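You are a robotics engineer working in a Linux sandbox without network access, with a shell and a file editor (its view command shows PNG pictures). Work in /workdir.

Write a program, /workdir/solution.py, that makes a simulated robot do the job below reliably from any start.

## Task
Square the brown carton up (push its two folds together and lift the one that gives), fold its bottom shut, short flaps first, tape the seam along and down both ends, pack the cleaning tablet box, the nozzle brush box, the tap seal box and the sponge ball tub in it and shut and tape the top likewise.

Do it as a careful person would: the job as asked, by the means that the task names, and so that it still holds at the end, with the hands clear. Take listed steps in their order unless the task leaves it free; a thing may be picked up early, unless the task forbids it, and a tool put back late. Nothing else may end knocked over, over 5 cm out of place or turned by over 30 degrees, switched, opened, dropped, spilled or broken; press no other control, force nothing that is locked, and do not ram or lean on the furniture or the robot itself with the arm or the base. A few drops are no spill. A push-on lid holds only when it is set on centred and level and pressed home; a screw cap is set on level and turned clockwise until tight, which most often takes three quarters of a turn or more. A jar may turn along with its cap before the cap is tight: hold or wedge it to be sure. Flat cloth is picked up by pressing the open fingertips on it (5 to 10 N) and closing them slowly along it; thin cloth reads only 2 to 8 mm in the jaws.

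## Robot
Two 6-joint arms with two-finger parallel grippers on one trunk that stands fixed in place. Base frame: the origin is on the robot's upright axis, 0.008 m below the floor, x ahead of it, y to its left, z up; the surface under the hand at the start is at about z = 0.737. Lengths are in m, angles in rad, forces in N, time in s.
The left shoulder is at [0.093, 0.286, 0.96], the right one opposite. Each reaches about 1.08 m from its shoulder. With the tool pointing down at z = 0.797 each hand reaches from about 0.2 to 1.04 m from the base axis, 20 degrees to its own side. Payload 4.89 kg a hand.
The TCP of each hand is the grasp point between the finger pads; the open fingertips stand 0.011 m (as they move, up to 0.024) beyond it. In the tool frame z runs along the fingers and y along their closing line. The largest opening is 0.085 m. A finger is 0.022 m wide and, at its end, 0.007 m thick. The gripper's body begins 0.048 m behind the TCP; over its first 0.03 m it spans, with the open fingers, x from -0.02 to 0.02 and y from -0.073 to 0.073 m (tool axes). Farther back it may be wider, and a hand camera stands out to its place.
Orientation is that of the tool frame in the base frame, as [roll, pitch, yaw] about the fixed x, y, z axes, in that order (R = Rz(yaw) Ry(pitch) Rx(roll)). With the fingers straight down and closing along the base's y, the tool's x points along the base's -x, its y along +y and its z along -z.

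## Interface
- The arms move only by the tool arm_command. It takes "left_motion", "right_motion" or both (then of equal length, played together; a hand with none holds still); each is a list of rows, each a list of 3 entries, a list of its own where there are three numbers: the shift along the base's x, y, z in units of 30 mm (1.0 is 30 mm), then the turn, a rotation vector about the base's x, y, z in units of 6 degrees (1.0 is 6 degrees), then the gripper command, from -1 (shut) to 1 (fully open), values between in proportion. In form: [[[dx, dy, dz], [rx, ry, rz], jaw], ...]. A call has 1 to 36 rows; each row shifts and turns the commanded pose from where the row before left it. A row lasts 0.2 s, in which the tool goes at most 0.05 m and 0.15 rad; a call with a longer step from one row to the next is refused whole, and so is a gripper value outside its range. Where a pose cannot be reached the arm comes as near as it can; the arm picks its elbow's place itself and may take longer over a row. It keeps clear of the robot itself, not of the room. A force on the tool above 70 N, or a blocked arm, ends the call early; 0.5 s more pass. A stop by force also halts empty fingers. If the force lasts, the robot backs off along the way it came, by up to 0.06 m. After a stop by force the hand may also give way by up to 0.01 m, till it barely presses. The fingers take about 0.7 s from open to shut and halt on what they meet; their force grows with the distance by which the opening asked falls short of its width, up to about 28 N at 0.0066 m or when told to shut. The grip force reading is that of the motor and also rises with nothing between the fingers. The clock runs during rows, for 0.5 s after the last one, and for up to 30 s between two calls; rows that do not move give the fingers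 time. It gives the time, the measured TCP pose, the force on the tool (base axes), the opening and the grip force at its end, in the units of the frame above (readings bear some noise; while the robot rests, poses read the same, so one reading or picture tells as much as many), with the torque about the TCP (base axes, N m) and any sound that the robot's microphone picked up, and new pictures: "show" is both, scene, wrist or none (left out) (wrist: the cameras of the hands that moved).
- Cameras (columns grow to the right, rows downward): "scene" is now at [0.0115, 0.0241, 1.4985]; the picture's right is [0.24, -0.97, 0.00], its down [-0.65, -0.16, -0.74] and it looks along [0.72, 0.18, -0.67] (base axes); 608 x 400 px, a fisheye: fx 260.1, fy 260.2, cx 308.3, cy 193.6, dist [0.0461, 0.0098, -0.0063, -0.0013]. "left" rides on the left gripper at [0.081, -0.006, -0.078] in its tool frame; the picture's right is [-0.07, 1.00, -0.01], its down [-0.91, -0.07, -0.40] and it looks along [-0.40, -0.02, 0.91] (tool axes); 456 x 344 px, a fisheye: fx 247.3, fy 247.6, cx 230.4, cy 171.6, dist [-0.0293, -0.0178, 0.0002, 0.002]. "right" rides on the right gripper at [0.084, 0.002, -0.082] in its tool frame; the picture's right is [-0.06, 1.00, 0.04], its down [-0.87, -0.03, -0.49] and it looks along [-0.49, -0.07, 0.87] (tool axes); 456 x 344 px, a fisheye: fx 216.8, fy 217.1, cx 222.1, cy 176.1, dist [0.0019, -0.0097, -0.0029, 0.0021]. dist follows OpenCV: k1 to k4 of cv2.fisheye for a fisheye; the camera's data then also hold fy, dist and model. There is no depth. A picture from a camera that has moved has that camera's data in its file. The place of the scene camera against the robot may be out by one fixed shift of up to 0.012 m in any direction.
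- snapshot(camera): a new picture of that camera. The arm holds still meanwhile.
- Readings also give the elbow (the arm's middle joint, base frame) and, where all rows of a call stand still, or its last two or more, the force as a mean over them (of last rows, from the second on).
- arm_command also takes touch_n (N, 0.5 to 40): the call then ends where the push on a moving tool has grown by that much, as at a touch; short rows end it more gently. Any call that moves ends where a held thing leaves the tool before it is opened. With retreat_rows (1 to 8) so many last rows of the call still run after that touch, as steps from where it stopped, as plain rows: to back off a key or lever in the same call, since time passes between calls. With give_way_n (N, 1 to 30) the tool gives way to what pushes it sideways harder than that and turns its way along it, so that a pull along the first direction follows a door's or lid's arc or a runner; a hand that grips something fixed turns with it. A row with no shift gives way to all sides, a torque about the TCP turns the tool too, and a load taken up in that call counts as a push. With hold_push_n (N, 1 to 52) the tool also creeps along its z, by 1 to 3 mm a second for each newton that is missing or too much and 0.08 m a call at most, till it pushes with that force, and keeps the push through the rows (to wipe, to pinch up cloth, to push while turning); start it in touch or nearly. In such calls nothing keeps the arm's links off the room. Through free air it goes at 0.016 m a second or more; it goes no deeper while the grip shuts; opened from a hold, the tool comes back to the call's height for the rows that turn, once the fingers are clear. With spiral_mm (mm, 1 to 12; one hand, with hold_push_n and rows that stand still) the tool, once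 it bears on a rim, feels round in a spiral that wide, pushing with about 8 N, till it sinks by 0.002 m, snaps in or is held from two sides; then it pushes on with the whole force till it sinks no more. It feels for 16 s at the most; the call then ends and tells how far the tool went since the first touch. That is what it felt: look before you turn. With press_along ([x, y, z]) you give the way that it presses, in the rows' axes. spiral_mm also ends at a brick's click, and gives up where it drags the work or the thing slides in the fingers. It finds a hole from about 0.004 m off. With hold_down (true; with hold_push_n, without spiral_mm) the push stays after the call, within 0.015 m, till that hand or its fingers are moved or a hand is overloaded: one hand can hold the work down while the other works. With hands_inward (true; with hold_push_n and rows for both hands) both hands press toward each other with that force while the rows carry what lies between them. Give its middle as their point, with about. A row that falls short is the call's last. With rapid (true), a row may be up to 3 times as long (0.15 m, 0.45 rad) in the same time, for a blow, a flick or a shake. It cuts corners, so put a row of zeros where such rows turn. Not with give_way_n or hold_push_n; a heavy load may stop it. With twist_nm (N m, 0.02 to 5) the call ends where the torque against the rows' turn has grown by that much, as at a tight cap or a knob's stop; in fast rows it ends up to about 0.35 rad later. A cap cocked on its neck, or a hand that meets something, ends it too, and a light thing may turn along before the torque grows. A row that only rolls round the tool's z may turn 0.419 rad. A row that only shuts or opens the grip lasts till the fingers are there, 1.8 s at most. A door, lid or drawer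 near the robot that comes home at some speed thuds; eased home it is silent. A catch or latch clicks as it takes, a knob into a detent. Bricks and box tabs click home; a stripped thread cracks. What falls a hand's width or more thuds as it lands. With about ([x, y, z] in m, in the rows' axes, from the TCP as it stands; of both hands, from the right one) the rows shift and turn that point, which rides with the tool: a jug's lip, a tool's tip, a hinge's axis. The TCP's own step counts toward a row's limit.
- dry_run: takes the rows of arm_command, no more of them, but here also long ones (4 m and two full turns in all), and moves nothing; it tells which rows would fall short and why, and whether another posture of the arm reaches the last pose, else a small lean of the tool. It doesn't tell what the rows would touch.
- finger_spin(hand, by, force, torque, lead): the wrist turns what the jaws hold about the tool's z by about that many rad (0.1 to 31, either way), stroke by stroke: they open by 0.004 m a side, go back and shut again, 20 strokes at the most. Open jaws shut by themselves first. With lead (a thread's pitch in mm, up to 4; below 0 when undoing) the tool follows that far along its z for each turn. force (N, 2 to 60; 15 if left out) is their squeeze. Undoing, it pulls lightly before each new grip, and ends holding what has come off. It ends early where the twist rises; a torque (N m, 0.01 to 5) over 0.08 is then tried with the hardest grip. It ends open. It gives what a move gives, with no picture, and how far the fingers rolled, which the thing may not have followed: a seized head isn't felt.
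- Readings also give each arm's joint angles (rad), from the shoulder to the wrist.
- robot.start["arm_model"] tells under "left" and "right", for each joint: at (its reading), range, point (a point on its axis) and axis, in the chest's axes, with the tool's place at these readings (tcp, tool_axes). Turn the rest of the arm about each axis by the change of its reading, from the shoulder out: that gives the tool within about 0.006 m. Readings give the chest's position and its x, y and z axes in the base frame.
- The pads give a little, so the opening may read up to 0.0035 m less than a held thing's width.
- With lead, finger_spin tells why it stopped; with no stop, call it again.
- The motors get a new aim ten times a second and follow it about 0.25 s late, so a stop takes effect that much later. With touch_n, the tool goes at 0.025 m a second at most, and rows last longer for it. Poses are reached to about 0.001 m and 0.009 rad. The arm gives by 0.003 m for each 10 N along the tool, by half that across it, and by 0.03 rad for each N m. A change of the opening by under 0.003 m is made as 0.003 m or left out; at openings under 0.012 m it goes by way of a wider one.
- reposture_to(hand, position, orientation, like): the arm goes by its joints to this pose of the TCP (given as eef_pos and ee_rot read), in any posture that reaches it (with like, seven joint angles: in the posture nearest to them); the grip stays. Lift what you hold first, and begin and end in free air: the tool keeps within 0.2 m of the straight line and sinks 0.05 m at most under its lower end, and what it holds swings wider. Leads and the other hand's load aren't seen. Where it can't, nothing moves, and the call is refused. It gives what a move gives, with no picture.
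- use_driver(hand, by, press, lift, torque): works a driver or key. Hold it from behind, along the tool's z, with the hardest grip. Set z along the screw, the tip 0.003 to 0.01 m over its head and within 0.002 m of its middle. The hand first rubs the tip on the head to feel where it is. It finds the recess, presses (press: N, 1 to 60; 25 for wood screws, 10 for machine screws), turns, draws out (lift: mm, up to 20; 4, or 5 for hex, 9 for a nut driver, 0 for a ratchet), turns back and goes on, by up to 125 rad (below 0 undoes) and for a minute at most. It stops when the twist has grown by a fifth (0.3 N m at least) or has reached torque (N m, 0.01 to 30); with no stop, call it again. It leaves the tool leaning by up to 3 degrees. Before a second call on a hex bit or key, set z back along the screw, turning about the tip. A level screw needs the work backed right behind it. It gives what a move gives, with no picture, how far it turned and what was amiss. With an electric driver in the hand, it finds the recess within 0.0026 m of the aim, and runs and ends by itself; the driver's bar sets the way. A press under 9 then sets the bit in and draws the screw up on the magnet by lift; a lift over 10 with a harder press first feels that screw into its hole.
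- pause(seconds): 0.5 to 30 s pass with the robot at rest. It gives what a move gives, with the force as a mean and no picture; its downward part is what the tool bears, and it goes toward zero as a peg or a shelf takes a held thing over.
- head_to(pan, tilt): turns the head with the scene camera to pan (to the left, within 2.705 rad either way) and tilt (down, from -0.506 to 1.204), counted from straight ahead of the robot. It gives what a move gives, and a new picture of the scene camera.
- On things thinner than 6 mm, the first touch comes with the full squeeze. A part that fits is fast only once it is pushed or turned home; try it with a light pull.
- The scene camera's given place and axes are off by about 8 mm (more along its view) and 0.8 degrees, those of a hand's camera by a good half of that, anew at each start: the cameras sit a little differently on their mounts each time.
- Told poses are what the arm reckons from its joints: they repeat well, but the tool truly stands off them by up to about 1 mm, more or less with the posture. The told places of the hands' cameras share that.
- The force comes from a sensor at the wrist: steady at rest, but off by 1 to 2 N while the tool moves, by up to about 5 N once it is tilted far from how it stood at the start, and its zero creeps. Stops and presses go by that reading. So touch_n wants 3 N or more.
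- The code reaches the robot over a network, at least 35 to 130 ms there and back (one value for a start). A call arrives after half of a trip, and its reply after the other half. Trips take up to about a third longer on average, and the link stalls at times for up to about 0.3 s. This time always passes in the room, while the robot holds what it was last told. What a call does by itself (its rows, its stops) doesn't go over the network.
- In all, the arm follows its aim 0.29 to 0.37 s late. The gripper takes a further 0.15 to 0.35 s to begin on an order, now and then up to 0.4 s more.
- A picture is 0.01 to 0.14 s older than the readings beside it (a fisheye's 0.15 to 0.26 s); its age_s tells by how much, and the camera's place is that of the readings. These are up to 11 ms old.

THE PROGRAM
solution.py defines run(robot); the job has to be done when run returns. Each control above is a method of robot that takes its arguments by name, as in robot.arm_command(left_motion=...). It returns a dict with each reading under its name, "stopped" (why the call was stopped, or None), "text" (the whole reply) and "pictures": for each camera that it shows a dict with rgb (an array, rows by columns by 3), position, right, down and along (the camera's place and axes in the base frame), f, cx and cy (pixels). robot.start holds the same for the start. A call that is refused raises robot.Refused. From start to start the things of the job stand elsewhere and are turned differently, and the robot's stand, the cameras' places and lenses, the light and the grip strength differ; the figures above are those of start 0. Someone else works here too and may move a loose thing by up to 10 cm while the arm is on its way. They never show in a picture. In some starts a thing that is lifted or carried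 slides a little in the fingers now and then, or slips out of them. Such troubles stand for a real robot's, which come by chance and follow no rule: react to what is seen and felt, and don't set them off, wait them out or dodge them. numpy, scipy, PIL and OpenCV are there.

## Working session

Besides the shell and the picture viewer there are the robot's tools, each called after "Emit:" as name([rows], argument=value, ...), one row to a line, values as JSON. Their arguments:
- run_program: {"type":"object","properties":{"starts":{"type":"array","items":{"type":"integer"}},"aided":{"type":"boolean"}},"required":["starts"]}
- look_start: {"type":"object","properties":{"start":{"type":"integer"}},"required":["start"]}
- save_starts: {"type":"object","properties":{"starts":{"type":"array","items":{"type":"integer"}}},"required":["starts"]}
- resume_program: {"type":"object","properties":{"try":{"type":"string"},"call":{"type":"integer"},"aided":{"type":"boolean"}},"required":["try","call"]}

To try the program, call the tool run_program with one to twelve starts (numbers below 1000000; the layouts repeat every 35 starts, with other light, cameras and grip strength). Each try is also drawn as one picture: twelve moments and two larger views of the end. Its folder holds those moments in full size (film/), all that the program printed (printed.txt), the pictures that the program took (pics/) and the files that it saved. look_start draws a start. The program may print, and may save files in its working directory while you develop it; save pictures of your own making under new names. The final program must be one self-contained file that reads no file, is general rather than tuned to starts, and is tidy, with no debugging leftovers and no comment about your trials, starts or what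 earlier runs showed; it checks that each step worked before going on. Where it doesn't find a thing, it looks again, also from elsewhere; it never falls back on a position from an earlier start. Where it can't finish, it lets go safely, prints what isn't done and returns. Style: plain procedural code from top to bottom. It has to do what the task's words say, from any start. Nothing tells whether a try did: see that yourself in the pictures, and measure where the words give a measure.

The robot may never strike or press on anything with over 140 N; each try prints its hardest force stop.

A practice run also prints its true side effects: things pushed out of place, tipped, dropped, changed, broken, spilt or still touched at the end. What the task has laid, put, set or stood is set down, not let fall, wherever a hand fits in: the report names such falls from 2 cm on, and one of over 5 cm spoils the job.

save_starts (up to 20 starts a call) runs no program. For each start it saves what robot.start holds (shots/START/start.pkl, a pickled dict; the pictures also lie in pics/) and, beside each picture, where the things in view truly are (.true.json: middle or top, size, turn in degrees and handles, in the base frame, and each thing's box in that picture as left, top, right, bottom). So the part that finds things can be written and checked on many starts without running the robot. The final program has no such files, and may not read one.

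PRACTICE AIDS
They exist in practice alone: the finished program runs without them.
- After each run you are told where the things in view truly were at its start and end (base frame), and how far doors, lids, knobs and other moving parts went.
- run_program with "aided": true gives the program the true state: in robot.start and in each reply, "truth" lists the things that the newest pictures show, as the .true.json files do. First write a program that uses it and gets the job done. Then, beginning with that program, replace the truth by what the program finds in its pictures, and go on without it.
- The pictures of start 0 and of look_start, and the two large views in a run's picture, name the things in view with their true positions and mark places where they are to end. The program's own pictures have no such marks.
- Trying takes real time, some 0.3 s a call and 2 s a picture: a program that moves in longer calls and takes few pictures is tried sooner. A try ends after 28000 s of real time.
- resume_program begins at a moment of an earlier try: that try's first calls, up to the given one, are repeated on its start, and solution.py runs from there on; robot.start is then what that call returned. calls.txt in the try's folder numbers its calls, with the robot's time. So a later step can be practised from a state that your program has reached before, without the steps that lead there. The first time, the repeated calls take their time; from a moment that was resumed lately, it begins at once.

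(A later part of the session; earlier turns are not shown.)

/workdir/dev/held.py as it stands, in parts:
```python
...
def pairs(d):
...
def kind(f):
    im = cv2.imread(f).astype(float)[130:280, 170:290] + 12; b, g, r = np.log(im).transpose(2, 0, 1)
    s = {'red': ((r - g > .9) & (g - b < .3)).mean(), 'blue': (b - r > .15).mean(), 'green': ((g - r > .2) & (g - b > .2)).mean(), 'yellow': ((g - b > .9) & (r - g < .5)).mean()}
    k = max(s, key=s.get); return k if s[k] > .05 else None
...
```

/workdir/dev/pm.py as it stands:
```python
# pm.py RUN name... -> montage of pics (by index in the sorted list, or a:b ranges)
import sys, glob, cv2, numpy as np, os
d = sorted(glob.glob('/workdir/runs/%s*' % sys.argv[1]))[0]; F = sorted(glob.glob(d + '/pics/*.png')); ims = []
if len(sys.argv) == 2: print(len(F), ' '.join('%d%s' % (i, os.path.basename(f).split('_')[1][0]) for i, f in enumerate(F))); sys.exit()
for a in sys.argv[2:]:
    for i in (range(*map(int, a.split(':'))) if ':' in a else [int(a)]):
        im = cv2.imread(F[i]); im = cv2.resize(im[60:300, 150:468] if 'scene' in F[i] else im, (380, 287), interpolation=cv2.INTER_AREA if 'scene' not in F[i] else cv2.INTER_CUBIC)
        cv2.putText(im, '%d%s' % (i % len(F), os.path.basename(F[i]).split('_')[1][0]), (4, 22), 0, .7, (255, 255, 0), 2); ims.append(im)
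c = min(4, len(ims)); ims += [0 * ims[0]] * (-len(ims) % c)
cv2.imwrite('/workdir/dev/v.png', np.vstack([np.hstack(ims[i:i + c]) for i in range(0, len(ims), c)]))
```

Emit:
run_program(starts=[316,319,321,322,323,325,327,329,330,331,334,336], aided=false)

```text
start 316: the program ran to its end; ended at 1549 s after 553 calls; force stops 0; side effects: none; picture: runs/110_start316/film.png
truly, at the start (base frame, m): cleaning tablet box middle [0.728, 0.252, 0.749], turned -67.0 degrees; brown carton inside top [0.545, 0.128, 0.81], turned -125.0 degrees; nozzle brush box middle [0.864, 0.159, 0.745], turned -128.0 degrees; tap seal box middle [0.842, 0.268, 0.745], turned 155.0 degrees; sponge ball tub middle [0.777, 0.316, 0.75], turned 3.0 degrees; brown carton back top flap middle [0.57, -0.071, 0.743], turned to 0.0 degrees (shut 90.0, open 0.0); brown carton back wall middle [0.496, -0.02, 0.743], turned to 178.0 degrees (shut 90.0, open 0.0); brown carton front top flap middle [0.655, 0.052, 0.734], turned to 0.0 degrees (shut 90.0, open 0.0); brown carton left top flap middle [0.671, 0.084, 0.74], turned to 0.0 degrees (shut 90.0, open 0.0); brown carton left bottom flap middle [0.532, 0.18, 0.74], turned to 0.0 degrees (shut 90.0, open 0.0); brown carton left wall middle [0.602, 0.132, 0.74], turned to 2.0 degrees (shut 90.0, open 0.0); brown carton front bottom flap middle [0.508, 0.153, 0.734], turned to 0.0 degrees (shut 90.0, open 0.0); brown carton back bottom flap middle [0.423, 0.03, 0.743], turned to 0.0 degrees (shut 90.0, open 0.0); red tape gun middle [0.412, -0.263, 0.761], turned 18.0 degrees; carton leaflet middle [0.916, -0.302, 0.865], turned -133.0 degrees
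truly, at the end (base frame, m): 
truly, parts that move: brown carton back top flap turns from 90 (shut) to 0 (open) degrees: 0 at the start, -40.1 to 91 on the way, 90.3 at the end; brown carton back wall turns from 90 (shut) to 0 (open) degrees: 178 at the start, 45 to 178 on the way, 91.9 at the end; brown carton front top flap turns from 90 (shut) to 0 (open) degrees: 0 at the start, -41.4 to 90.3 on the way, 90.3 at the end; brown carton left top flap turns from 90 (shut) to 0 (open) degrees: 0 at the start, 0 to 113.4 on the way, 90 at the end; brown carton left bottom flap turns from 90 (shut) to 0 (open) degrees: 0 at the start, 0 to 149.7 on the way, 89.7 at the end; brown carton left wall turns from 90 (shut) to 0 (open) degrees: 2 at the start, 2 to 135 on the way, 88.1 at the end; brown carton front bottom flap turns from 90 (shut) to 0 (open) degrees: 0 at the start, 0 to 90.3 on the way, 90 at the end; brown carton back bottom flap turns from 90 (shut) to 0 (open) degrees: 0 at the start, -2.2 to 90.4 on the way, 90 at the end
The carton is packed and taped.

start 319: the program ran to its end; ended at 1457 s after 533 calls; force stops 0; side effects: none; picture: runs/110_start319/film.png
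truly, at the start (base frame, m): cleaning tablet box middle [0.734, 0.186, 0.738], turned -16.0 degrees; brown carton inside top [0.669, 0.006, 0.801], turned -151.0 degrees; nozzle brush box middle [0.858, 0.084, 0.735], turned -45.0 degrees; tap seal box middle [0.77, 0.263, 0.735], turned 133.0 degrees; sponge ball tub middle [1.011, 0.134, 0.74], turned -12.0 degrees; brown carton back top flap middle [0.602, -0.183, 0.734], turned to 0.0 degrees (shut 90.0, open 0.0); red tape gun middle [0.57, -0.328, 0.752], turned -7.0 degrees; brown carton front top flap middle [0.733, -0.111, 0.724], turned to 0.0 degrees (shut 90.0, open 0.0); brown carton back wall middle [0.559, -0.105, 0.734], turned to 178.0 degrees (shut 90.0, open 0.0); brown carton left top flap middle [0.762, -0.091, 0.731], turned to 0.0 degrees (shut 90.0, open 0.0); brown carton left wall middle [0.721, -0.016, 0.731], turned to 2.0 degrees (shut 90.0, open 0.0); brown carton back bottom flap middle [0.516, -0.027, 0.734], turned to 0.0 degrees (shut 90.0, open 0.0); brown carton right bottom flap middle [0.488, -0.048, 0.727], turned to -0.0 degrees (shut 90.0, open 0.0); brown carton front bottom flap middle [0.648, 0.045, 0.724], turned to 0.0 degrees (shut 90.0, open 0.0); brown carton left bottom flap middle [0.681, 0.058, 0.731], turned to 0.0 degrees (shut 90.0, open 0.0); carton leaflet middle [1.016, -0.22, 0.855], turned -118.0 degrees
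truly, at the end (base frame, m): brown carton middle [0.748, -0.059, 0.775], turned -141.0 degrees
truly, parts that move: brown carton back top flap turns from 90 (shut) to 0 (open) degrees: 0 at the start, -40.9 to 92 on the way, 90.3 at the end; brown carton front top flap turns from 90 (shut) to 0 (open) degrees: 0 at the start, -42.3 to 90.3 on the way, 90.3 at the end; brown carton back wall turns from 90 (shut) to 0 (open) degrees: 178 at the start, 45 to 178 on the way, 90 at the end; brown carton left top flap turns from 90 (shut) to 0 (open) degrees: 0 at the start, 0 to 116.6 on the way, 90 at the end; brown carton left wall turns from 90 (shut) to 0 (open) degrees: 2 at the start, 2 to 135 on the way, 90 at the end; brown carton back bottom flap turns from 90 (shut) to 0 (open) degrees: 0 at the start, -2.2 to 90.4 on the way, 90 at the end; brown carton right bottom flap turns from 90 (shut) to 0 (open) degrees: -0 at the start, -0 to 148.8 on the way, 89.7 at the end; brown carton front bottom flap turns from 90 (shut) to 0 (open) degrees: 0 at the start, 0 to 90.4 on the way, 90 at the end
The carton is packed and taped.

start 321: the program ran to its end; ended at 1406 s after 514 calls; force stops 0; side effects: none; picture: runs/110_start321/film.png
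truly, at the start (base frame, m): cleaning tablet box middle [0.899, -0.05, 0.741], turned -60.0 degrees; brown carton inside top [0.709, -0.024, 0.803], turned -164.0 degrees; nozzle brush box middle [0.845, 0.081, 0.738], turned 93.0 degrees; tap seal box middle [0.969, 0.033, 0.738], turned 163.0 degrees; sponge ball tub middle [0.962, 0.149, 0.743], turned -79.0 degrees; red tape gun middle [0.408, -0.291, 0.754], turned -56.0 degrees; brown carton front bottom flap middle [0.697, 0.018, 0.727], turned to 0.0 degrees (shut 90.0, open 0.0); brown carton left bottom flap middle [0.732, 0.025, 0.733], turned to 0.0 degrees (shut 90.0, open 0.0); brown carton back top flap middle [0.604, -0.195, 0.736], turned to 0.0 degrees (shut 90.0, open 0.0); brown carton back wall middle [0.578, -0.109, 0.736], turned to 178.0 degrees (shut 90.0, open 0.0); brown carton back bottom flap middle [0.553, -0.024, 0.736], turned to 0.0 degrees (shut 90.0, open 0.0); brown carton left wall middle [0.756, -0.057, 0.733], turned to 2.0 degrees (shut 90.0, open 0.0)
truly, at the end (base frame, m): brown carton middle [0.717, -0.146, 0.777], turned -142.0 degrees; red tape gun middle [0.409, -0.292, 0.754], turned -56.0 degrees; brown carton right wall middle [0.581, -0.154, 0.777], turned to 89.9 degrees (shut 90.0, open 0.0); brown carton right top flap middle [0.611, -0.131, 0.824], turned to 90.0 degrees (shut 90.0, open 0.0); brown carton right bottom flap middle [0.611, -0.131, 0.73], turned to 89.7 degrees (shut 90.0, open 0.0); brown carton back top flap middle [0.646, -0.055, 0.828], turned to 90.3 degrees (shut 90.0, open 0.0); brown carton back wall middle [0.622, -0.025, 0.777], turned to 90.1 degrees (shut 90.0, open 0.0); brown carton front top flap middle [0.693, -0.116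, 0.828], turned to 90.3 degrees (shut 90.0, open 0.0); brown carton left top flap middle [0.728, -0.04, 0.824], turned to 90.0 degrees (shut 90.0, open 0.0)
truly, parts that move: brown carton front bottom flap turns from 90 (shut) to 0 (open) degrees: 0 at the start, 0 to 90.4 on the way, 90.1 at the end; brown carton left bottom flap turns from 90 (shut) to 0 (open) degrees: 0 at the start, 0 to 150.1 on the way, 89.8 at the end; brown carton back top flap turns from 90 (shut) to 0 (open) degrees: 0 at the start, -40 to 91.8 on the way, 90.3 at the end; brown carton back wall turns from 90 (shut) to 0 (open) degrees: 178 at the start, 45 to 178 on the way, 90.1 at the end; brown carton back bottom flap turns from 90 (shut) to 0 (open) degrees: 0 at the start, -2.1 to 90.4 on the way, 90.1 at the end; brown carton left wall turns from 90 (shut) to 0 (open) degrees: 2 at the start, 2 to 135 on the way, 89.9 at the end; brown carton front top flap turns from 90 (shut) to 0 (open) degrees: 0 at the start, -40.9 to 90.3 on the way, 90.3 at the end; brown carton left top flap turns from 90 (shut) to 0 (open) degrees: 0 at the start, 0 to 114.2 on the way, 90 at the end
The carton is packed and taped.

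start 322: the program ran to its end; ended at 1437 s after 539 calls; force stops 0; side effects: none; picture: runs/110_start322/film.png
truly, at the start (base frame, m): cleaning tablet box middle [0.759, 0.135, 0.74], turned -9.0 degrees; brown carton inside top [0.745, -0.065, 0.802], turned -144.0 degrees; nozzle brush box middle [0.959, 0.034, 0.737], turned -26.0 degrees; tap seal box middle [0.856, 0.078, 0.737], turned 88.0 degrees; sponge ball tub middle [0.845, 0.208, 0.743], turned 69.0 degrees; brown carton right bottom flap middle [0.572, -0.142, 0.728], turned to -0.0 degrees (shut 90.0, open 0.0); brown carton back bottom flap middle [0.598, -0.118, 0.735], turned to 0.0 degrees (shut 90.0, open 0.0); brown carton back wall middle [0.651, -0.19, 0.735], turned to 178.0 degrees (shut 90.0, open 0.0); red tape gun middle [0.464, -0.308, 0.753], turned -54.0 degrees; brown carton back top flap middle [0.703, -0.262, 0.735], turned to 0.0 degrees (shut 90.0, open 0.0); brown carton front bottom flap middle [0.719, -0.03, 0.725], turned to 0.0 degrees (shut 90.0, open 0.0); brown carton left bottom flap middle [0.75, -0.012, 0.732], turned to 0.0 degrees (shut 90.0, open 0.0); brown carton left wall middle [0.8, -0.081, 0.732], turned to 2.0 degrees (shut 90.0, open 0.0); brown carton front top flap middle [0.824, -0.173, 0.725], turned to 0.0 degrees (shut 90.0, open 0.0); brown carton left top flap middle [0.85, -0.149, 0.732], turned to 0.0 degrees (shut 90.0, open 0.0); carton leaflet middle [0.815, -0.452, 0.856], turned -130.0 degrees
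truly, at the end (base frame, m): brown carton middle [0.639, 0.001, 0.776], turned 40.0 degrees; red tape gun middle [0.465, -0.307, 0.753], turned -54.0 degrees; brown carton left wall middle [0.603, -0.13, 0.776], turned to 89.9 degrees (shut 90.0, open 0.0); brown carton left top flap middle [0.632, -0.105, 0.823], turned to 90.0 degrees (shut 90.0, open 0.0); brown carton front top flap middle [0.664, -0.028, 0.827], turned to 90.3 degrees (shut 90.0, open 0.0); brown carton back top flap middle [0.713, -0.088, 0.827], turned to 90.3 degrees (shut 90.0, open 0.0); brown carton back wall middle [0.738, -0.117, 0.776], turned to 90.1 degrees (shut 90.0, open 0.0); brown carton right top flap middle [0.745, -0.011, 0.823], turned to 90.0 degrees (shut 90.0, open 0.0); carton leaflet middle [0.815, -0.452, 0.856], turned -130.0 degrees
truly, parts that move: brown carton right bottom flap turns from 90 (shut) to 0 (open) degrees: -0 at the start, -0 to 148.5 on the way, 89.7 at the end; brown carton back bottom flap turns from 90 (shut) to 0 (open) degrees: 0 at the start, -1.8 to 90.3 on the way, 90 at the end; brown carton back wall turns from 90 (shut) to 0 (open) degrees: 178 at the start, 45 to 178 on the way, 90.1 at the end; brown carton back top flap turns from 90 (shut) to 0 (open) degrees: 0 at the start, -42.6 to 90.3 on the way, 90.3 at the end; brown carton front bottom flap turns from 90 (shut) to 0 (open) degrees: 0 at the start, 0 to 90.3 on the way, 90 at the end; brown carton left bottom flap turns from 90 (shut) to 0 (open) degrees: 0 at the start, 0 to 148.8 on the way, 89.7 at the end; brown carton left wall turns from 90 (shut) to 0 (open) degrees: 2 at the start, 2 to 135 on the way, 89.9 at the end; brown carton front top flap turns from 90 (shut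) to 0 (open) degrees: 0 at the start, -40.5 to 90.3 on the way, 90.3 at the end
The carton is packed and taped.

start 323: the program ran to its end; ended at 1728 s after 574 calls; force stops 0; side effects: none; picture: runs/110_start323/film.png
truly, at the start (base frame, m): cleaning tablet box middle [0.929, -0.021, 0.751], turned -43.0 degrees; brown carton inside top [0.646, 0.09, 0.813], turned -108.0 degrees; nozzle brush box middle [0.854, 0.246, 0.748], turned -62.0 degrees; tap seal box middle [0.71, 0.242, 0.748], turned 134.0 degrees; sponge ball tub middle [0.77, 0.316, 0.754], turned -124.0 degrees; brown carton left bottom flap middle [0.618, 0.135, 0.742], turned to 0.0 degrees (shut 90.0, open 0.0); brown carton front bottom flap middle [0.603, 0.103, 0.736], turned to 0.0 degrees (shut 90.0, open 0.0); brown carton back bottom flap middle [0.558, -0.039, 0.745], turned to 0.0 degrees (shut 90.0, open 0.0); brown carton left wall middle [0.699, 0.11, 0.742], turned to 2.0 degrees (shut 90.0, open 0.0); red tape gun middle [0.522, -0.249, 0.763], turned -69.0 degrees; brown carton back wall middle [0.642, -0.067, 0.745], turned to 178.0 degrees (shut 90.0, open 0.0); brown carton left top flap middle [0.78, 0.084, 0.742], turned to 0.0 degrees (shut 90.0, open 0.0); brown carton back top flap middle [0.727, -0.094, 0.745], turned to 0.0 degrees (shut 90.0, open 0.0); brown carton front top flap middle [0.773, 0.049, 0.736], turned to 0.0 degrees (shut 90.0, open 0.0)
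truly, at the end (base frame, m): brown carton middle [0.732, 0.024, 0.787], turned -126.0 degrees; beer mug middle [0.579, -0.803, 0.922], turned 156.0 degrees
truly, parts that move: brown carton left bottom flap turns from 90 (shut) to 0 (open) degrees: 0 at the start, 0 to 147.9 on the way, 89.7 at the end; brown carton front bottom flap turns from 90 (shut) to 0 (open) degrees: 0 at the start, 0 to 90.3 on the way, 90 at the end; brown carton back bottom flap turns from 90 (shut) to 0 (open) degrees: 0 at the start, -2 to 90.4 on the way, 90 at the end; brown carton left wall turns from 90 (shut) to 0 (open) degrees: 2 at the start, 2 to 135 on the way, 88.1 at the end; brown carton back wall turns from 90 (shut) to 0 (open) degrees: 178 at the start, 45 to 178 on the way, 91.9 at the end; brown carton left top flap turns from 90 (shut) to 0 (open) degrees: 0 at the start, 0 to 113.5 on the way, 90 at the end; brown carton back top flap turns from 90 (shut) to 0 (open) degrees: 0 at the start, -41.4 to 91 on the way, 90.3 at the end; brown carton front top flap turns from 90 (shut) to 0 (open) degrees: 0 at the start, -41.8 to 90.3 on the way, 90.3 at the end
Trouble while packing the goods: the sponge ball tub has moved
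The carton is packed and taped.

start 325: the program ran to its end; ended at 1431 s after 541 calls; force stops 0; side effects: none; picture: runs/110_start325/film.png
truly, at the start (base frame, m): cleaning tablet box middle [0.36, 0.56, 0.756], turned -95.0 degrees; brown carton inside top [0.436, 0.393, 0.817], turned -93.0 degrees; nozzle brush box middle [0.559, 0.633, 0.752], turned -84.0 degrees; tap seal box middle [0.471, 0.6, 0.752], turned 17.0 degrees; sponge ball tub middle [0.469, 0.69, 0.758], turned 38.0 degrees; red tape gun middle [0.469, 0.046, 0.768], turned -31.0 degrees; brown carton back wall middle [0.474, 0.241, 0.749], turned to 178.0 degrees (shut 90.0, open 0.0); brown carton back top flap middle [0.562, 0.237, 0.749], turned to 0.0 degrees (shut 90.0, open 0.0); brown carton back bottom flap middle [0.385, 0.245, 0.749], turned to 0.0 degrees (shut 90.0, open 0.0)
truly, at the end (base frame, m): brown carton middle [0.451, 0.448, 0.791], turned 18.0 degrees; brown carton left top flap middle [0.404, 0.352, 0.838], turned to 90.0 degrees (shut 90.0, open 0.0); brown carton back top flap middle [0.487, 0.338, 0.841], turned to 90.3 degrees (shut 90.0, open 0.0); brown carton front top flap middle [0.462, 0.411, 0.841], turned to 90.3 degrees (shut 90.0, open 0.0); brown carton right top flap middle [0.545, 0.397, 0.838], turned to 90.0 degrees (shut 90.0, open 0.0); brown carton left wall middle [0.368, 0.34, 0.791], turned to 89.7 degrees (shut 90.0, open 0.0)
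truly, parts that move: brown carton back wall turns from 90 (shut) to 0 (open) degrees: 178 at the start, 45.1 to 178 on the way, 90.3 at the end; brown carton back top flap turns from 90 (shut) to 0 (open) degrees: 0 at the start, -40.3 to 90.3 on the way, 90.3 at the end; brown carton back bottom flap turns from 90 (shut) to 0 (open) degrees: 0 at the start, -1.9 to 90.4 on the way, 90 at the end; brown carton front bottom flap turns from 90 (shut) to 0 (open) degrees: 0 at the start, 0 to 90.3 on the way, 90 at the end; brown carton left bottom flap turns from 90 (shut) to 0 (open) degrees: 0 at the start, 0 to 149.8 on the way, 89.7 at the end; brown carton left wall turns from 90 (shut) to 0 (open) degrees: 2 at the start, 2 to 134.9 on the way, 89.7 at the end; brown carton front top flap turns from 90 (shut) to 0 (open) degrees: 0 at the start, -41.3 to 91.5 on the way, 90.3 at the end; brown carton left top flap turns from 90 (shut) to 0 (open) degrees: 0 at the start, 0 to 109.8 on the way, 90 at the end
Trouble while packing the goods: the sponge ball tub has moved
Trouble while packing the goods: a move was cut short: stopped in row 7 (left hand): the held thing left the tool; the commanded pose is now the measured one
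The carton is packed and taped.

start 327: the program ran to its end; ended at 1457 s after 543 calls; force stops 0; side effects: none; picture: runs/110_start327/film.png
truly, at the start (base frame, m): brown carton middle [0.73, 0.052, 0.735], turned -76.0 degrees; cleaning tablet box middle [0.952, 0.109, 0.75], turned 25.0 degrees; brown carton inside top [0.686, 0.042, 0.812], turned -76.0 degrees; nozzle brush box middle [0.902, 0.208, 0.747], turned -31.0 degrees; tap seal box middle [0.894, 0.323, 0.747], turned 21.0 degrees; sponge ball tub middle [0.985, 0.306, 0.753], turned -20.0 degrees; brown carton back bottom flap middle [0.68, -0.115, 0.745], turned to 0.0 degrees (shut 90.0, open 0.0); brown carton front bottom flap middle [0.644, 0.031, 0.735], turned to 0.0 degrees (shut 90.0, open 0.0); brown carton left bottom flap middle [0.639, 0.066, 0.742], turned to 0.0 degrees (shut 90.0, open 0.0); red tape gun middle [0.6, -0.266, 0.763], turned -25.0 degrees; brown carton back wall middle [0.766, -0.093, 0.745], turned to 178.0 degrees (shut 90.0, open 0.0); brown carton left wall middle [0.721, 0.086, 0.742], turned to 2.0 degrees (shut 90.0, open 0.0); brown carton back top flap middle [0.852, -0.071, 0.745], turned to 0.0 degrees (shut 90.0, open 0.0); brown carton front top flap middle [0.816, 0.074, 0.735], turned to 0.0 degrees (shut 90.0, open 0.0); brown carton left top flap middle [0.804, 0.107, 0.742], turned to 0.0 degrees (shut 90.0, open 0.0)
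truly, at the end (base frame, m): brown carton middle [0.703, 0.111, 0.786], turned 29.0 degrees; red tape gun middle [0.606, -0.268, 0.763], turned -25.0 degrees; brown carton left wall middle [0.641, -0.011, 0.786], turned to 90.6 degrees (shut 90.0, open 0.0); brown carton left top flap middle [0.675, 0.007, 0.833], turned to 90.0 degrees (shut 90.0, open 0.0); brown carton back wall middle [0.775, -0.025, 0.786], turned to 89.4 degrees (shut 90.0, open 0.0); brown carton back top flap middle [0.757, 0.008, 0.837], turned to 90.2 degrees (shut 90.0, open 0.0); brown carton back bottom flap middle [0.757, 0.008, 0.735], turned to 90.0 degrees (shut 90.0, open 0.0); brown carton front top flap middle [0.721, 0.077, 0.837], turned to 90.3 degrees (shut 90.0, open 0.0); brown carton right top flap middle [0.803, 0.079, 0.833], turned to 90.0 degrees (shut 90.0, open 0.0)
truly, parts that move: brown carton back bottom flap turns from 90 (shut) to 0 (open) degrees: 0 at the start, -2 to 90.3 on the way, 90 at the end; brown carton front bottom flap turns from 90 (shut) to 0 (open) degrees: 0 at the start, 0 to 90.3 on the way, 90 at the end; brown carton left bottom flap turns from 90 (shut) to 0 (open) degrees: 0 at the start, 0 to 148.6 on the way, 89.7 at the end; brown carton back wall turns from 90 (shut) to 0 (open) degrees: 178 at the start, 45.2 to 178 on the way, 89.4 at the end; brown carton left wall turns from 90 (shut) to 0 (open) degrees: 2 at the start, 2 to 134.8 on the way, 90.6 at the end; brown carton back top flap turns from 90 (shut) to 0 (open) degrees: 0 at the start, -41.6 to 90.2 on the way, 90.2 at the end; brown carton front top flap turns from 90 (shut) to 0 (open) degrees: 0 at the start, -38.8 to 91.4 on the way, 90.3 at the end; brown carton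 left top flap turns from 90 (shut) to 0 (open) degrees: 0 at the start, 0 to 110.7 on the way, 90 at the end
The carton is packed and taped.

start 329: the program ran to its end; ended at 1536 s after 584 calls; force stops 0; side effects: none; picture: runs/110_start329/film.png
truly, at the start (base frame, m): cleaning tablet box middle [0.859, 0.186, 0.756], turned 164.0 degrees; brown carton inside top [0.676, 0.048, 0.818], turned -142.0 degrees; nozzle brush box middle [0.987, 0.055, 0.753], turned 105.0 degrees; tap seal box middle [0.96, 0.221, 0.753], turned 127.0 degrees; sponge ball tub middle [1.029, 0.15, 0.758], turned 45.0 degrees; red tape gun middle [0.501, -0.317, 0.769], turned -1.0 degrees; brown carton back top flap middle [0.64, -0.15, 0.75], turned to 0.0 degrees (shut 90.0, open 0.0); brown carton back wall middle [0.586, -0.08, 0.75], turned to 178.0 degrees (shut 90.0, open 0.0); brown carton left bottom flap middle [0.679, 0.101, 0.748], turned to 0.0 degrees (shut 90.0, open 0.0); brown carton right bottom flap middle [0.506, -0.035, 0.744], turned to -0.0 degrees (shut 90.0, open 0.0); brown carton back bottom flap middle [0.531, -0.01, 0.75], turned to 0.0 degrees (shut 90.0, open 0.0); brown carton front bottom flap middle [0.649, 0.082, 0.741], turned to 0.0 degrees (shut 90.0, open 0.0); brown carton left wall middle [0.731, 0.034, 0.748], turned to 2.0 degrees (shut 90.0, open 0.0); brown carton front top flap middle [0.758, -0.058, 0.741], turned to 0.0 degrees (shut 90.0, open 0.0); brown carton left top flap middle [0.784, -0.033, 0.748], turned to 0.0 degrees (shut 90.0, open 0.0)
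truly, at the end (base frame, m): brown carton middle [0.638, 0.031, 0.792], turned 38.0 degrees; red tape gun middle [0.502, -0.317, 0.769], turned 0.0 degrees; brown carton left wall middle [0.597, -0.099, 0.792], turned to 90.6 degrees (shut 90.0, open 0.0); brown carton left top flap middle [0.627, -0.076, 0.839], turned to 90.0 degrees (shut 90.0, open 0.0); brown carton back wall middle [0.731, -0.092, 0.792], turned to 89.4 degrees (shut 90.0, open 0.0); brown carton back top flap middle [0.708, -0.061, 0.842], turned to 90.3 degrees (shut 90.0, open 0.0); brown carton back bottom flap middle [0.708, -0.061, 0.741], turned to 90.0 degrees (shut 90.0, open 0.0); brown carton front top flap middle [0.662, 0.001, 0.842], turned to 90.3 degrees (shut 90.0, open 0.0); brown carton front bottom flap middle [0.662, 0.001, 0.741], turned to 90.0 degrees (shut 90.0, open 0.0)
truly, parts that move: brown carton back top flap turns from 90 (shut) to 0 (open) degrees: 0 at the start, -41.3 to 90.3 on the way, 90.3 at the end; brown carton back wall turns from 90 (shut) to 0 (open) degrees: 178 at the start, 45 to 178 on the way, 89.4 at the end; brown carton left bottom flap turns from 90 (shut) to 0 (open) degrees: 0 at the start, 0 to 150.6 on the way, 89.7 at the end; brown carton right bottom flap turns from 90 (shut) to 0 (open) degrees: -0 at the start, -0 to 149 on the way, 89.7 at the end; brown carton back bottom flap turns from 90 (shut) to 0 (open) degrees: 0 at the start, -1.8 to 90.4 on the way, 90 at the end; brown carton front bottom flap turns from 90 (shut) to 0 (open) degrees: 0 at the start, 0 to 90.4 on the way, 90 at the end; brown carton left wall turns from 90 (shut) to 0 (open) degrees: 2 at the start, 2 to 135 on the way, 90.6 at the end; brown carton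 front top flap turns from 90 (shut) to 0 (open) degrees: 0 at the start, -43 to 90.4 on the way, 90.3 at the end
The carton is packed and taped.

start 330: the program ran to its end; ended at 1400 s after 515 calls; force stops 0; side effects: none; picture: runs/110_start330/film.png
truly, at the start (base frame, m): cleaning tablet box middle [0.756, 0.165, 0.74], turned 132.0 degrees; brown carton inside top [0.622, 0.045, 0.803], turned -123.0 degrees; nozzle brush box middle [0.878, 0.058, 0.737], turned 121.0 degrees; tap seal box middle [0.856, -0.13, 0.737], turned 156.0 degrees; sponge ball tub middle [0.936, 0.152, 0.742], turned 150.0 degrees; brown carton back bottom flap middle [0.503, -0.056, 0.735], turned to 0.0 degrees (shut 90.0, open 0.0); red tape gun middle [0.486, -0.339, 0.753], turned 4.0 degrees; brown carton back wall middle [0.577, -0.105, 0.735], turned to 178.0 degrees (shut 90.0, open 0.0); brown carton back top flap middle [0.651, -0.154, 0.735], turned to 0.0 degrees (shut 90.0, open 0.0); brown carton front bottom flap middle [0.585, 0.069, 0.726], turned to 0.0 degrees (shut 90.0, open 0.0); brown carton left bottom flap middle [0.607, 0.096, 0.733], turned to 0.0 degrees (shut 90.0, open 0.0); brown carton left wall middle [0.679, 0.05, 0.733], turned to 2.0 degrees (shut 90.0, open 0.0); brown carton front top flap middle [0.734, -0.029, 0.726], turned to 0.0 degrees (shut 90.0, open 0.0); brown carton left top flap middle [0.75, 0.003, 0.733], turned to 0.0 degrees (shut 90.0, open 0.0)
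truly, at the end (base frame, m): brown carton middle [0.619, 0.02, 0.777], turned 41.0 degrees
truly, parts that move: brown carton back bottom flap turns from 90 (shut) to 0 (open) degrees: 0 at the start, -1.9 to 90.3 on the way, 90 at the end; brown carton back wall turns from 90 (shut) to 0 (open) degrees: 178 at the start, 45.1 to 178 on the way, 90.6 at the end; brown carton back top flap turns from 90 (shut) to 0 (open) degrees: 0 at the start, -43.5 to 90.3 on the way, 90.3 at the end; brown carton front bottom flap turns from 90 (shut) to 0 (open) degrees: 0 at the start, 0 to 90.3 on the way, 90 at the end; brown carton left bottom flap turns from 90 (shut) to 0 (open) degrees: 0 at the start, 0 to 149.1 on the way, 89.7 at the end; brown carton left wall turns from 90 (shut) to 0 (open) degrees: 2 at the start, 2 to 134.9 on the way, 89.4 at the end; brown carton front top flap turns from 90 (shut) to 0 (open) degrees: 0 at the start, -39.9 to 91.7 on the way, 90.3 at the end; brown carton left top flap turns from 90 (shut) to 0 (open) degrees: 0 at the start, 0 to 114.4 on the way, 90 at the end
The carton is packed and taped.

start 331: the program ran to its end; ended at 1445 s after 556 calls; force stops 0; side effects: none; picture: runs/110_start331/film.png
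truly, at the start (base frame, m): cleaning tablet box middle [0.896, 0.233, 0.747], turned -147.0 degrees; brown carton inside top [0.73, 0.002, 0.81], turned -166.0 degrees; nozzle brush box middle [0.873, 0.071, 0.744], turned 131.0 degrees; tap seal box middle [1.011, 0.059, 0.744], turned -23.0 degrees; sponge ball tub middle [0.808, 0.198, 0.75], turned 57.0 degrees; red tape gun middle [0.544, -0.27, 0.76], turned -67.0 degrees; brown carton back top flap middle [0.616, -0.164, 0.742], turned to 0.0 degrees (shut 90.0, open 0.0); brown carton back wall middle [0.595, -0.077, 0.742], turned to 178.0 degrees (shut 90.0, open 0.0); brown carton right bottom flap middle [0.541, -0.003, 0.735], turned to -0.0 degrees (shut 90.0, open 0.0); brown carton back bottom flap middle [0.574, 0.009, 0.742], turned to 0.0 degrees (shut 90.0, open 0.0); brown carton front top flap middle [0.762, -0.127, 0.733], turned to 0.0 degrees (shut 90.0, open 0.0); brown carton left top flap middle [0.795, -0.115, 0.739], turned to 0.0 degrees (shut 90.0, open 0.0); brown carton left bottom flap middle [0.754, 0.05, 0.739], turned to 0.0 degrees (shut 90.0, open 0.0); brown carton left wall middle [0.775, -0.033, 0.739], turned to 2.0 degrees (shut 90.0, open 0.0); brown carton front bottom flap middle [0.719, 0.045, 0.733], turned to 0.0 degrees (shut 90.0, open 0.0)
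truly, at the end (base frame, m): brown carton middle [0.708, 0.045, 0.783], turned 40.0 degrees; red tape gun middle [0.545, -0.269, 0.76], turned -67.0 degrees
truly, parts that move: brown carton back top flap turns from 90 (shut) to 0 (open) degrees: 0 at the start, -43.2 to 90.3 on the way, 90.3 at the end; brown carton back wall turns from 90 (shut) to 0 (open) degrees: 178 at the start, 45 to 178 on the way, 90.2 at the end; brown carton right bottom flap turns from 90 (shut) to 0 (open) degrees: -0 at the start, -0 to 149 on the way, 89.8 at the end; brown carton back bottom flap turns from 90 (shut) to 0 (open) degrees: 0 at the start, -1.8 to 90.4 on the way, 90 at the end; brown carton front top flap turns from 90 (shut) to 0 (open) degrees: 0 at the start, -41.1 to 91.6 on the way, 90.3 at the end; brown carton left top flap turns from 90 (shut) to 0 (open) degrees: 0 at the start, 0 to 110.4 on the way, 90 at the end; brown carton left bottom flap turns from 90 (shut) to 0 (open) degrees: 0 at the start, 0 to 150.9 on the way, 89.7 at the end; brown carton left wall turns from 90 (shut) to 0 (open) degrees: 2 at the start, 2 to 135 on the way, 89.8 at the end
Trouble while taping the bottom: a move was cut short: stopped in row 4 (left hand): the held thing left the tool; the commanded pose is now the measured one
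The carton is packed and taped.

start 334: the program ran to its end; ended at 1619 s after 566 calls; force stops 0; side effects: none; picture: runs/110_start334/film.png
truly, at the start (base frame, m): cleaning tablet box middle [0.821, 0.021, 0.746], turned 38.0 degrees; brown carton inside top [0.628, 0.194, 0.809], turned -108.0 degrees; nozzle brush box middle [0.852, 0.255, 0.743], turned 136.0 degrees; tap seal box middle [0.948, 0.225, 0.743], turned -84.0 degrees; sponge ball tub middle [0.807, 0.361, 0.75], turned 94.0 degrees; brown carton back wall middle [0.624, 0.038, 0.742], turned to 178.0 degrees (shut 90.0, open 0.0); red tape gun middle [0.463, -0.197, 0.76], turned 33.0 degrees; brown carton back top flap middle [0.708, 0.01, 0.742], turned to 0.0 degrees (shut 90.0, open 0.0); brown carton back bottom flap middle [0.539, 0.065, 0.742], turned to 0.0 degrees (shut 90.0, open 0.0); brown carton left bottom flap middle [0.6, 0.24, 0.739], turned to 0.0 degrees (shut 90.0, open 0.0); brown carton front bottom flap middle [0.585, 0.208, 0.733], turned to 0.0 degrees (shut 90.0, open 0.0); brown carton left wall middle [0.681, 0.214, 0.739], turned to 2.0 degrees (shut 90.0, open 0.0); brown carton front top flap middle [0.754, 0.153, 0.733], turned to 0.0 degrees (shut 90.0, open 0.0); brown carton left top flap middle [0.762, 0.187, 0.739], turned to 0.0 degrees (shut 90.0, open 0.0); carton leaflet middle [0.963, -0.146, 0.863], turned -120.0 degrees
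truly, at the end (base frame, m): 
truly, parts that move: brown carton back wall turns from 90 (shut) to 0 (open) degrees: 178 at the start, 45 to 178 on the way, 90.2 at the end; brown carton back top flap turns from 90 (shut) to 0 (open) degrees: 0 at the start, -40.2 to 90.3 on the way, 90.3 at the end; brown carton back bottom flap turns from 90 (shut) to 0 (open) degrees: 0 at the start, -2.1 to 90.3 on the way, 90 at the end; brown carton left bottom flap turns from 90 (shut) to 0 (open) degrees: 0 at the start, 0 to 148.5 on the way, 89.7 at the end; brown carton front bottom flap turns from 90 (shut) to 0 (open) degrees: 0 at the start, 0 to 90.3 on the way, 90 at the end; brown carton left wall turns from 90 (shut) to 0 (open) degrees: 2 at the start, 2 to 135 on the way, 89.8 at the end; brown carton front top flap turns from 90 (shut) to 0 (open) degrees: 0 at the start, -42.1 to 91.6 on the way, 90.3 at the end; brown carton left top flap turns from 90 (shut) to 0 (open) degrees: 0 at the start, 0 to 111.4 on the way, 90 at the end
Trouble while packing the goods: a move was cut short: stopped in row 5 (left hand): the held thing left the tool; the commanded pose is now the measured one
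The carton is packed and taped.

start 336: the program ran to its end; ended at 1502 s after 533 calls; force stops 0; side effects: none; picture: runs/110_start336/film.png
truly, at the start (base frame, m): cleaning tablet box middle [0.858, 0.214, 0.741], turned -130.0 degrees; brown carton inside top [0.671, 0.03, 0.802], turned -133.0 degrees; nozzle brush box middle [0.873, 0.027, 0.738], turned -43.0 degrees; tap seal box middle [0.985, 0.091, 0.738], turned 88.0 degrees; sponge ball tub middle [0.902, 0.127, 0.742], turned -151.0 degrees; brown carton back wall middle [0.602, -0.11, 0.735], turned to 178.0 degrees (shut 90.0, open 0.0); brown carton back bottom flap middle [0.537, -0.05, 0.735], turned to 0.0 degrees (shut 90.0, open 0.0); red tape gun middle [0.439, -0.276, 0.753], turned -41.0 degrees; brown carton back top flap middle [0.667, -0.171, 0.735], turned to 0.0 degrees (shut 90.0, open 0.0); brown carton front bottom flap middle [0.639, 0.06, 0.726], turned to 0.0 degrees (shut 90.0, open 0.0); brown carton left bottom flap middle [0.665, 0.083, 0.732], turned to 0.0 degrees (shut 90.0, open 0.0); brown carton front top flap middle [0.769, -0.061, 0.726], turned to 0.0 degrees (shut 90.0, open 0.0); brown carton left wall middle [0.728, 0.025, 0.732], turned to 2.0 degrees (shut 90.0, open 0.0); brown carton left top flap middle [0.79, -0.033, 0.732], turned to 0.0 degrees (shut 90.0, open 0.0)
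truly, at the end (base frame, m): brown carton middle [0.716, -0.081, 0.776], turned -135.0 degrees; red tape gun middle [0.437, -0.276, 0.753], turned -41.0 degrees; brown carton right wall middle [0.581, -0.108, 0.776], turned to 88.1 degrees (shut 90.0, open 0.0); brown carton right top flap middle [0.607, -0.08, 0.823], turned to 90.0 degrees (shut 90.0, open 0.0); brown carton right bottom flap middle [0.607, -0.08, 0.729], turned to 89.7 degrees (shut 90.0, open 0.0); brown carton back top flap middle [0.631, -0.003, 0.827], turned to 90.3 degrees (shut 90.0, open 0.0); brown carton back wall middle [0.604, 0.023, 0.776], turned to 91.9 degrees (shut 90.0, open 0.0); brown carton front top flap middle [0.689, -0.054, 0.827], turned to 90.3 degrees (shut 90.0, open 0.0); brown carton left top flap middle [0.713, 0.023, 0.823], turned to 90.0 degrees (shut 90.0, open 0.0)
truly, parts that move: brown carton back wall turns from 90 (shut) to 0 (open) degrees: 178 at the start, 45 to 178 on the way, 91.9 at the end; brown carton back bottom flap turns from 90 (shut) to 0 (open) degrees: 0 at the start, -2.1 to 90.4 on the way, 90 at the end; brown carton back top flap turns from 90 (shut) to 0 (open) degrees: 0 at the start, -40.9 to 91 on the way, 90.3 at the end; brown carton front bottom flap turns from 90 (shut) to 0 (open) degrees: 0 at the start, 0 to 90.3 on the way, 90 at the end; brown carton left bottom flap turns from 90 (shut) to 0 (open) degrees: 0 at the start, 0 to 148.9 on the way, 89.7 at the end; brown carton front top flap turns from 90 (shut) to 0 (open) degrees: 0 at the start, -43.2 to 90.3 on the way, 90.3 at the end; brown carton left wall turns from 90 (shut) to 0 (open) degrees: 2 at the start, 2 to 135 on the way, 88.1 at the end; brown carton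 left top flap turns from 90 (shut) to 0 (open) degrees: 0 at the start, 0 to 111.5 on the way, 90 at the end
The carton is packed and taped.
```

```bash
cd /workdir && export OMP_NUM_THREADS=1 && python3 dev/ends.py 110 && cp dev/v.png dev/v2.png && python3 dev/pm.py 110_start331 && python3 dev/pm.py 110_start316 && cat dev/ends.py
```

```text
164 0l 1r 2s 3s 4s 5s 6s 7s 8l 9l 10l 11s 12l 13r 14r 15r 16s 17s 18l 19s 20l 21s 22l 23r 24s 25l 26r 27s 28l 29r 30s 31r 32s 33l 34s 35l 36s 37l 38r 39s 40l 41r 42s 43l 44r 45s 46l 47r 48s 49l 50r 51s 52l 53r 54s 55l 56r 57s 58l 59r 60s 61l 62s 63l 64s 65l 66s 67l 68l 69s 70l 71r 72s 73l 74r 75l 76r 77s 78r 79s 80l 81r 82s 83l 84r 85s 86l 87s 88l 89s 90l 91r 92s 93l 94r 95s 96l 97s 98l 99l 100s 101l 102s 103l 104s 105l 106s 107l 108l 109s 110l 111s 112l 113l 114s 115l 116s 117l 118l 119s 120l 121r 122s 123l 124r 125s 126l 127r 128s 129l 130r 131s 132l 133r 134s 135l 136r 137s 138l 139r 140s 141l 142l 143s 144l 145r 146s 147l 148r 149l 150l 151s 152l 153s 154l 155r 156s 157l 158r 159s 160r 161s 162r 163s
158 0l 1r 2s 3s 4s 5s 6s 7s 8l 9l 10l 11s 12l 13r 14r 15r 16s 17s 18l 19s 20l 21s 22l 23r 24s 25l 26r 27s 28l 29r 30s 31r 32s 33l 34s 35l 36s 37l 38r 39s 40l 41r 42s 43l 44r 45s 46l 47r 48s 49l 50r 51s 52l 53r 54s 55l 56r 57s 58l 59r 60s 61l 62l 63s 64l 65r 66s 67l 68r 69l 70l 71s 72l 73s 74l 75r 76s 77l 78r 79s 80l 81s 82l 83s 84l 85r 86s 87l 88r 89s 90l 91s 92l 93l 94s 95l 96s 97l 98s 99l 100s 101l 102l 103s 104l 105s 106l 107l 108s 109l 110s 111l 112l 113s 114l 115r 116s 117l 118r 119s 120l 121r 122s 123l 124r 125s 126l 127r 128s 129l 130r 131s 132l 133r 134s 135l 136l 137s 138l 139r 140s 141l 142r 143l 144l 145s 146l 147s 148l 149r 150s 151l 152r 153s 154l 155s 156l 157s
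import cv2,numpy as np,glob,sys
ims=[]
for d in sorted(glob.glob('/workdir/runs/%s_start*'%sys.argv[1])):
    i=cv2.imread(sorted(glob.glob(d+'/film/*.png'))[-1]); h,w=i.shape[:2]
    i=cv2.resize(i[int(h*.25):int(h*.8),int(w*.3):int(w*.72)],(350,286),interpolation=cv2.INTER_CUBIC); cv2.putText(i,d[-3:],(4,22),0,.7,(255,255,0),2); ims.append(i)
ims+=[0*ims[0]]*(-len(ims)%4)
cv2.imwrite('/workdir/dev/v.png',np.vstack([np.hstack(ims[i:i+4]) for i in range(0,len(ims),4)]))
```

View /workdir/dev/v2.png

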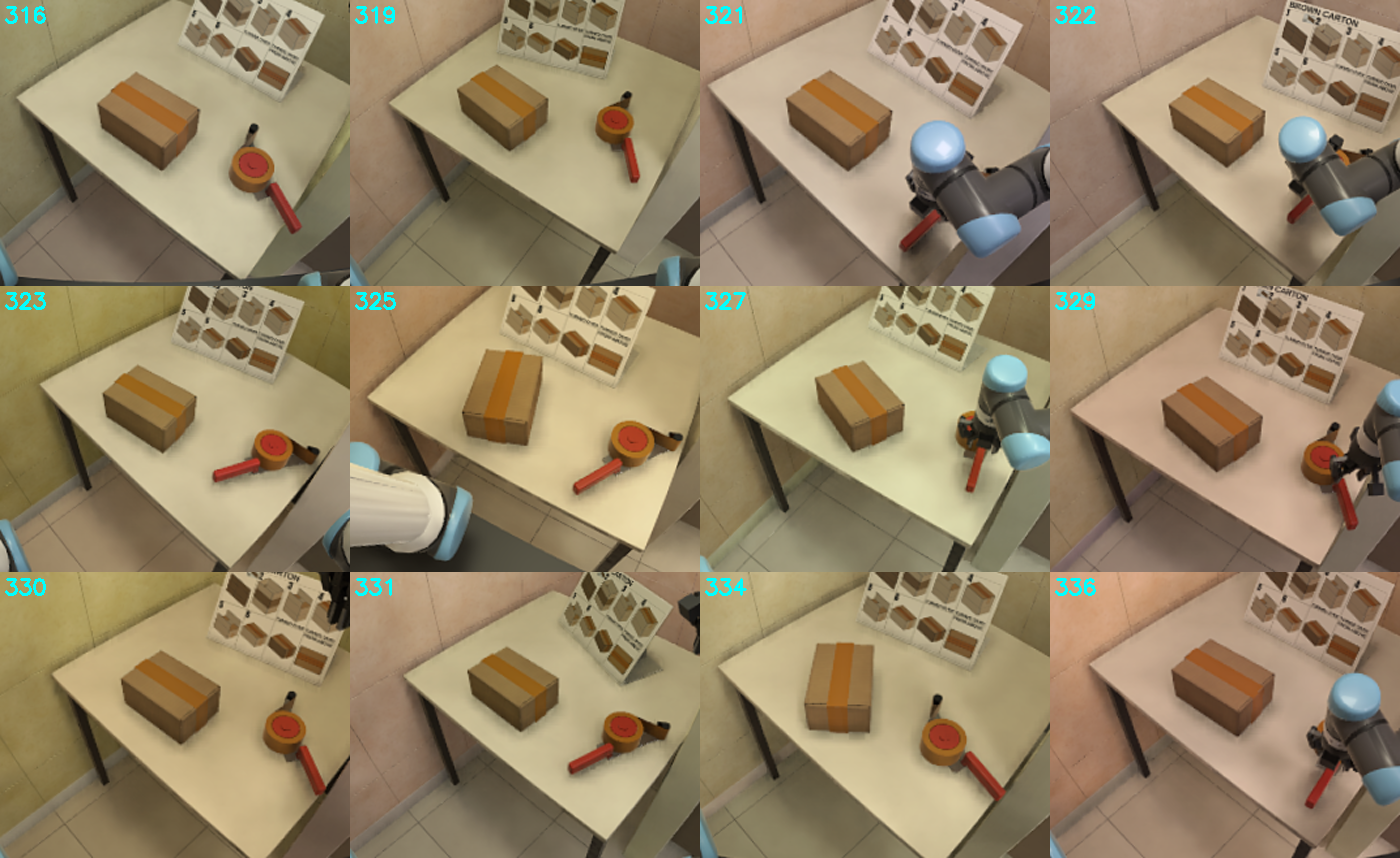

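```bash
cd /workdir && export OMP_NUM_THREADS=1 && cat > dev/tapes.py <<'E'
import sys, glob, cv2, numpy as np, os
sys.path.insert(0, '/workdir/dev'); from held import pairs, kind
rows = []
for d in sorted(glob.glob('/workdir/runs/%s_*' % sys.argv[1])):
    F = sorted(glob.glob(d + '/pics/*.png')); num = [int(os.path.basename(f).split('_')[0]) for f in F]; hand = ['scene' not in f for f in F]
    solo = [hand[i] and num[i] - num[i - 1] > 1 for i in range(len(F))]
    T = [F[j] for i in range(20, len(F) - 1) if solo[i] and solo[i + 1] for j in (i, i + 1)]
    inside = [b for a, b in pairs(d) if kind(a) in ('green', 'yellow')][-1]
    print(d[-3:], len(T), end='; ')
    ims = [cv2.resize(cv2.imread(f)[10:270, 78:378], (190, 165), interpolation=cv2.INTER_AREA) for f in T[:2] + [inside] + T[-2:]]
    ims = [np.uint8(255 * (i / 255) ** .75) for i in ims]
    cv2.putText(ims[0], d[-3:], (4, 18), 0, .6, (255, 255, 0), 2); rows.append(np.hstack(ims))
h = len(rows) // 2
cv2.imwrite('/workdir/dev/v.png', np.hstack([np.vstack(rows[:h]), np.vstack(rows[h:])]))
E
python3 dev/tapes.py 110
```

```text
316 4; 319 4; 321 4; 322 4; 323 4; 325 4; 327 4; 329 4; 330 4; 331 4; 334 4; 336 4; 
```

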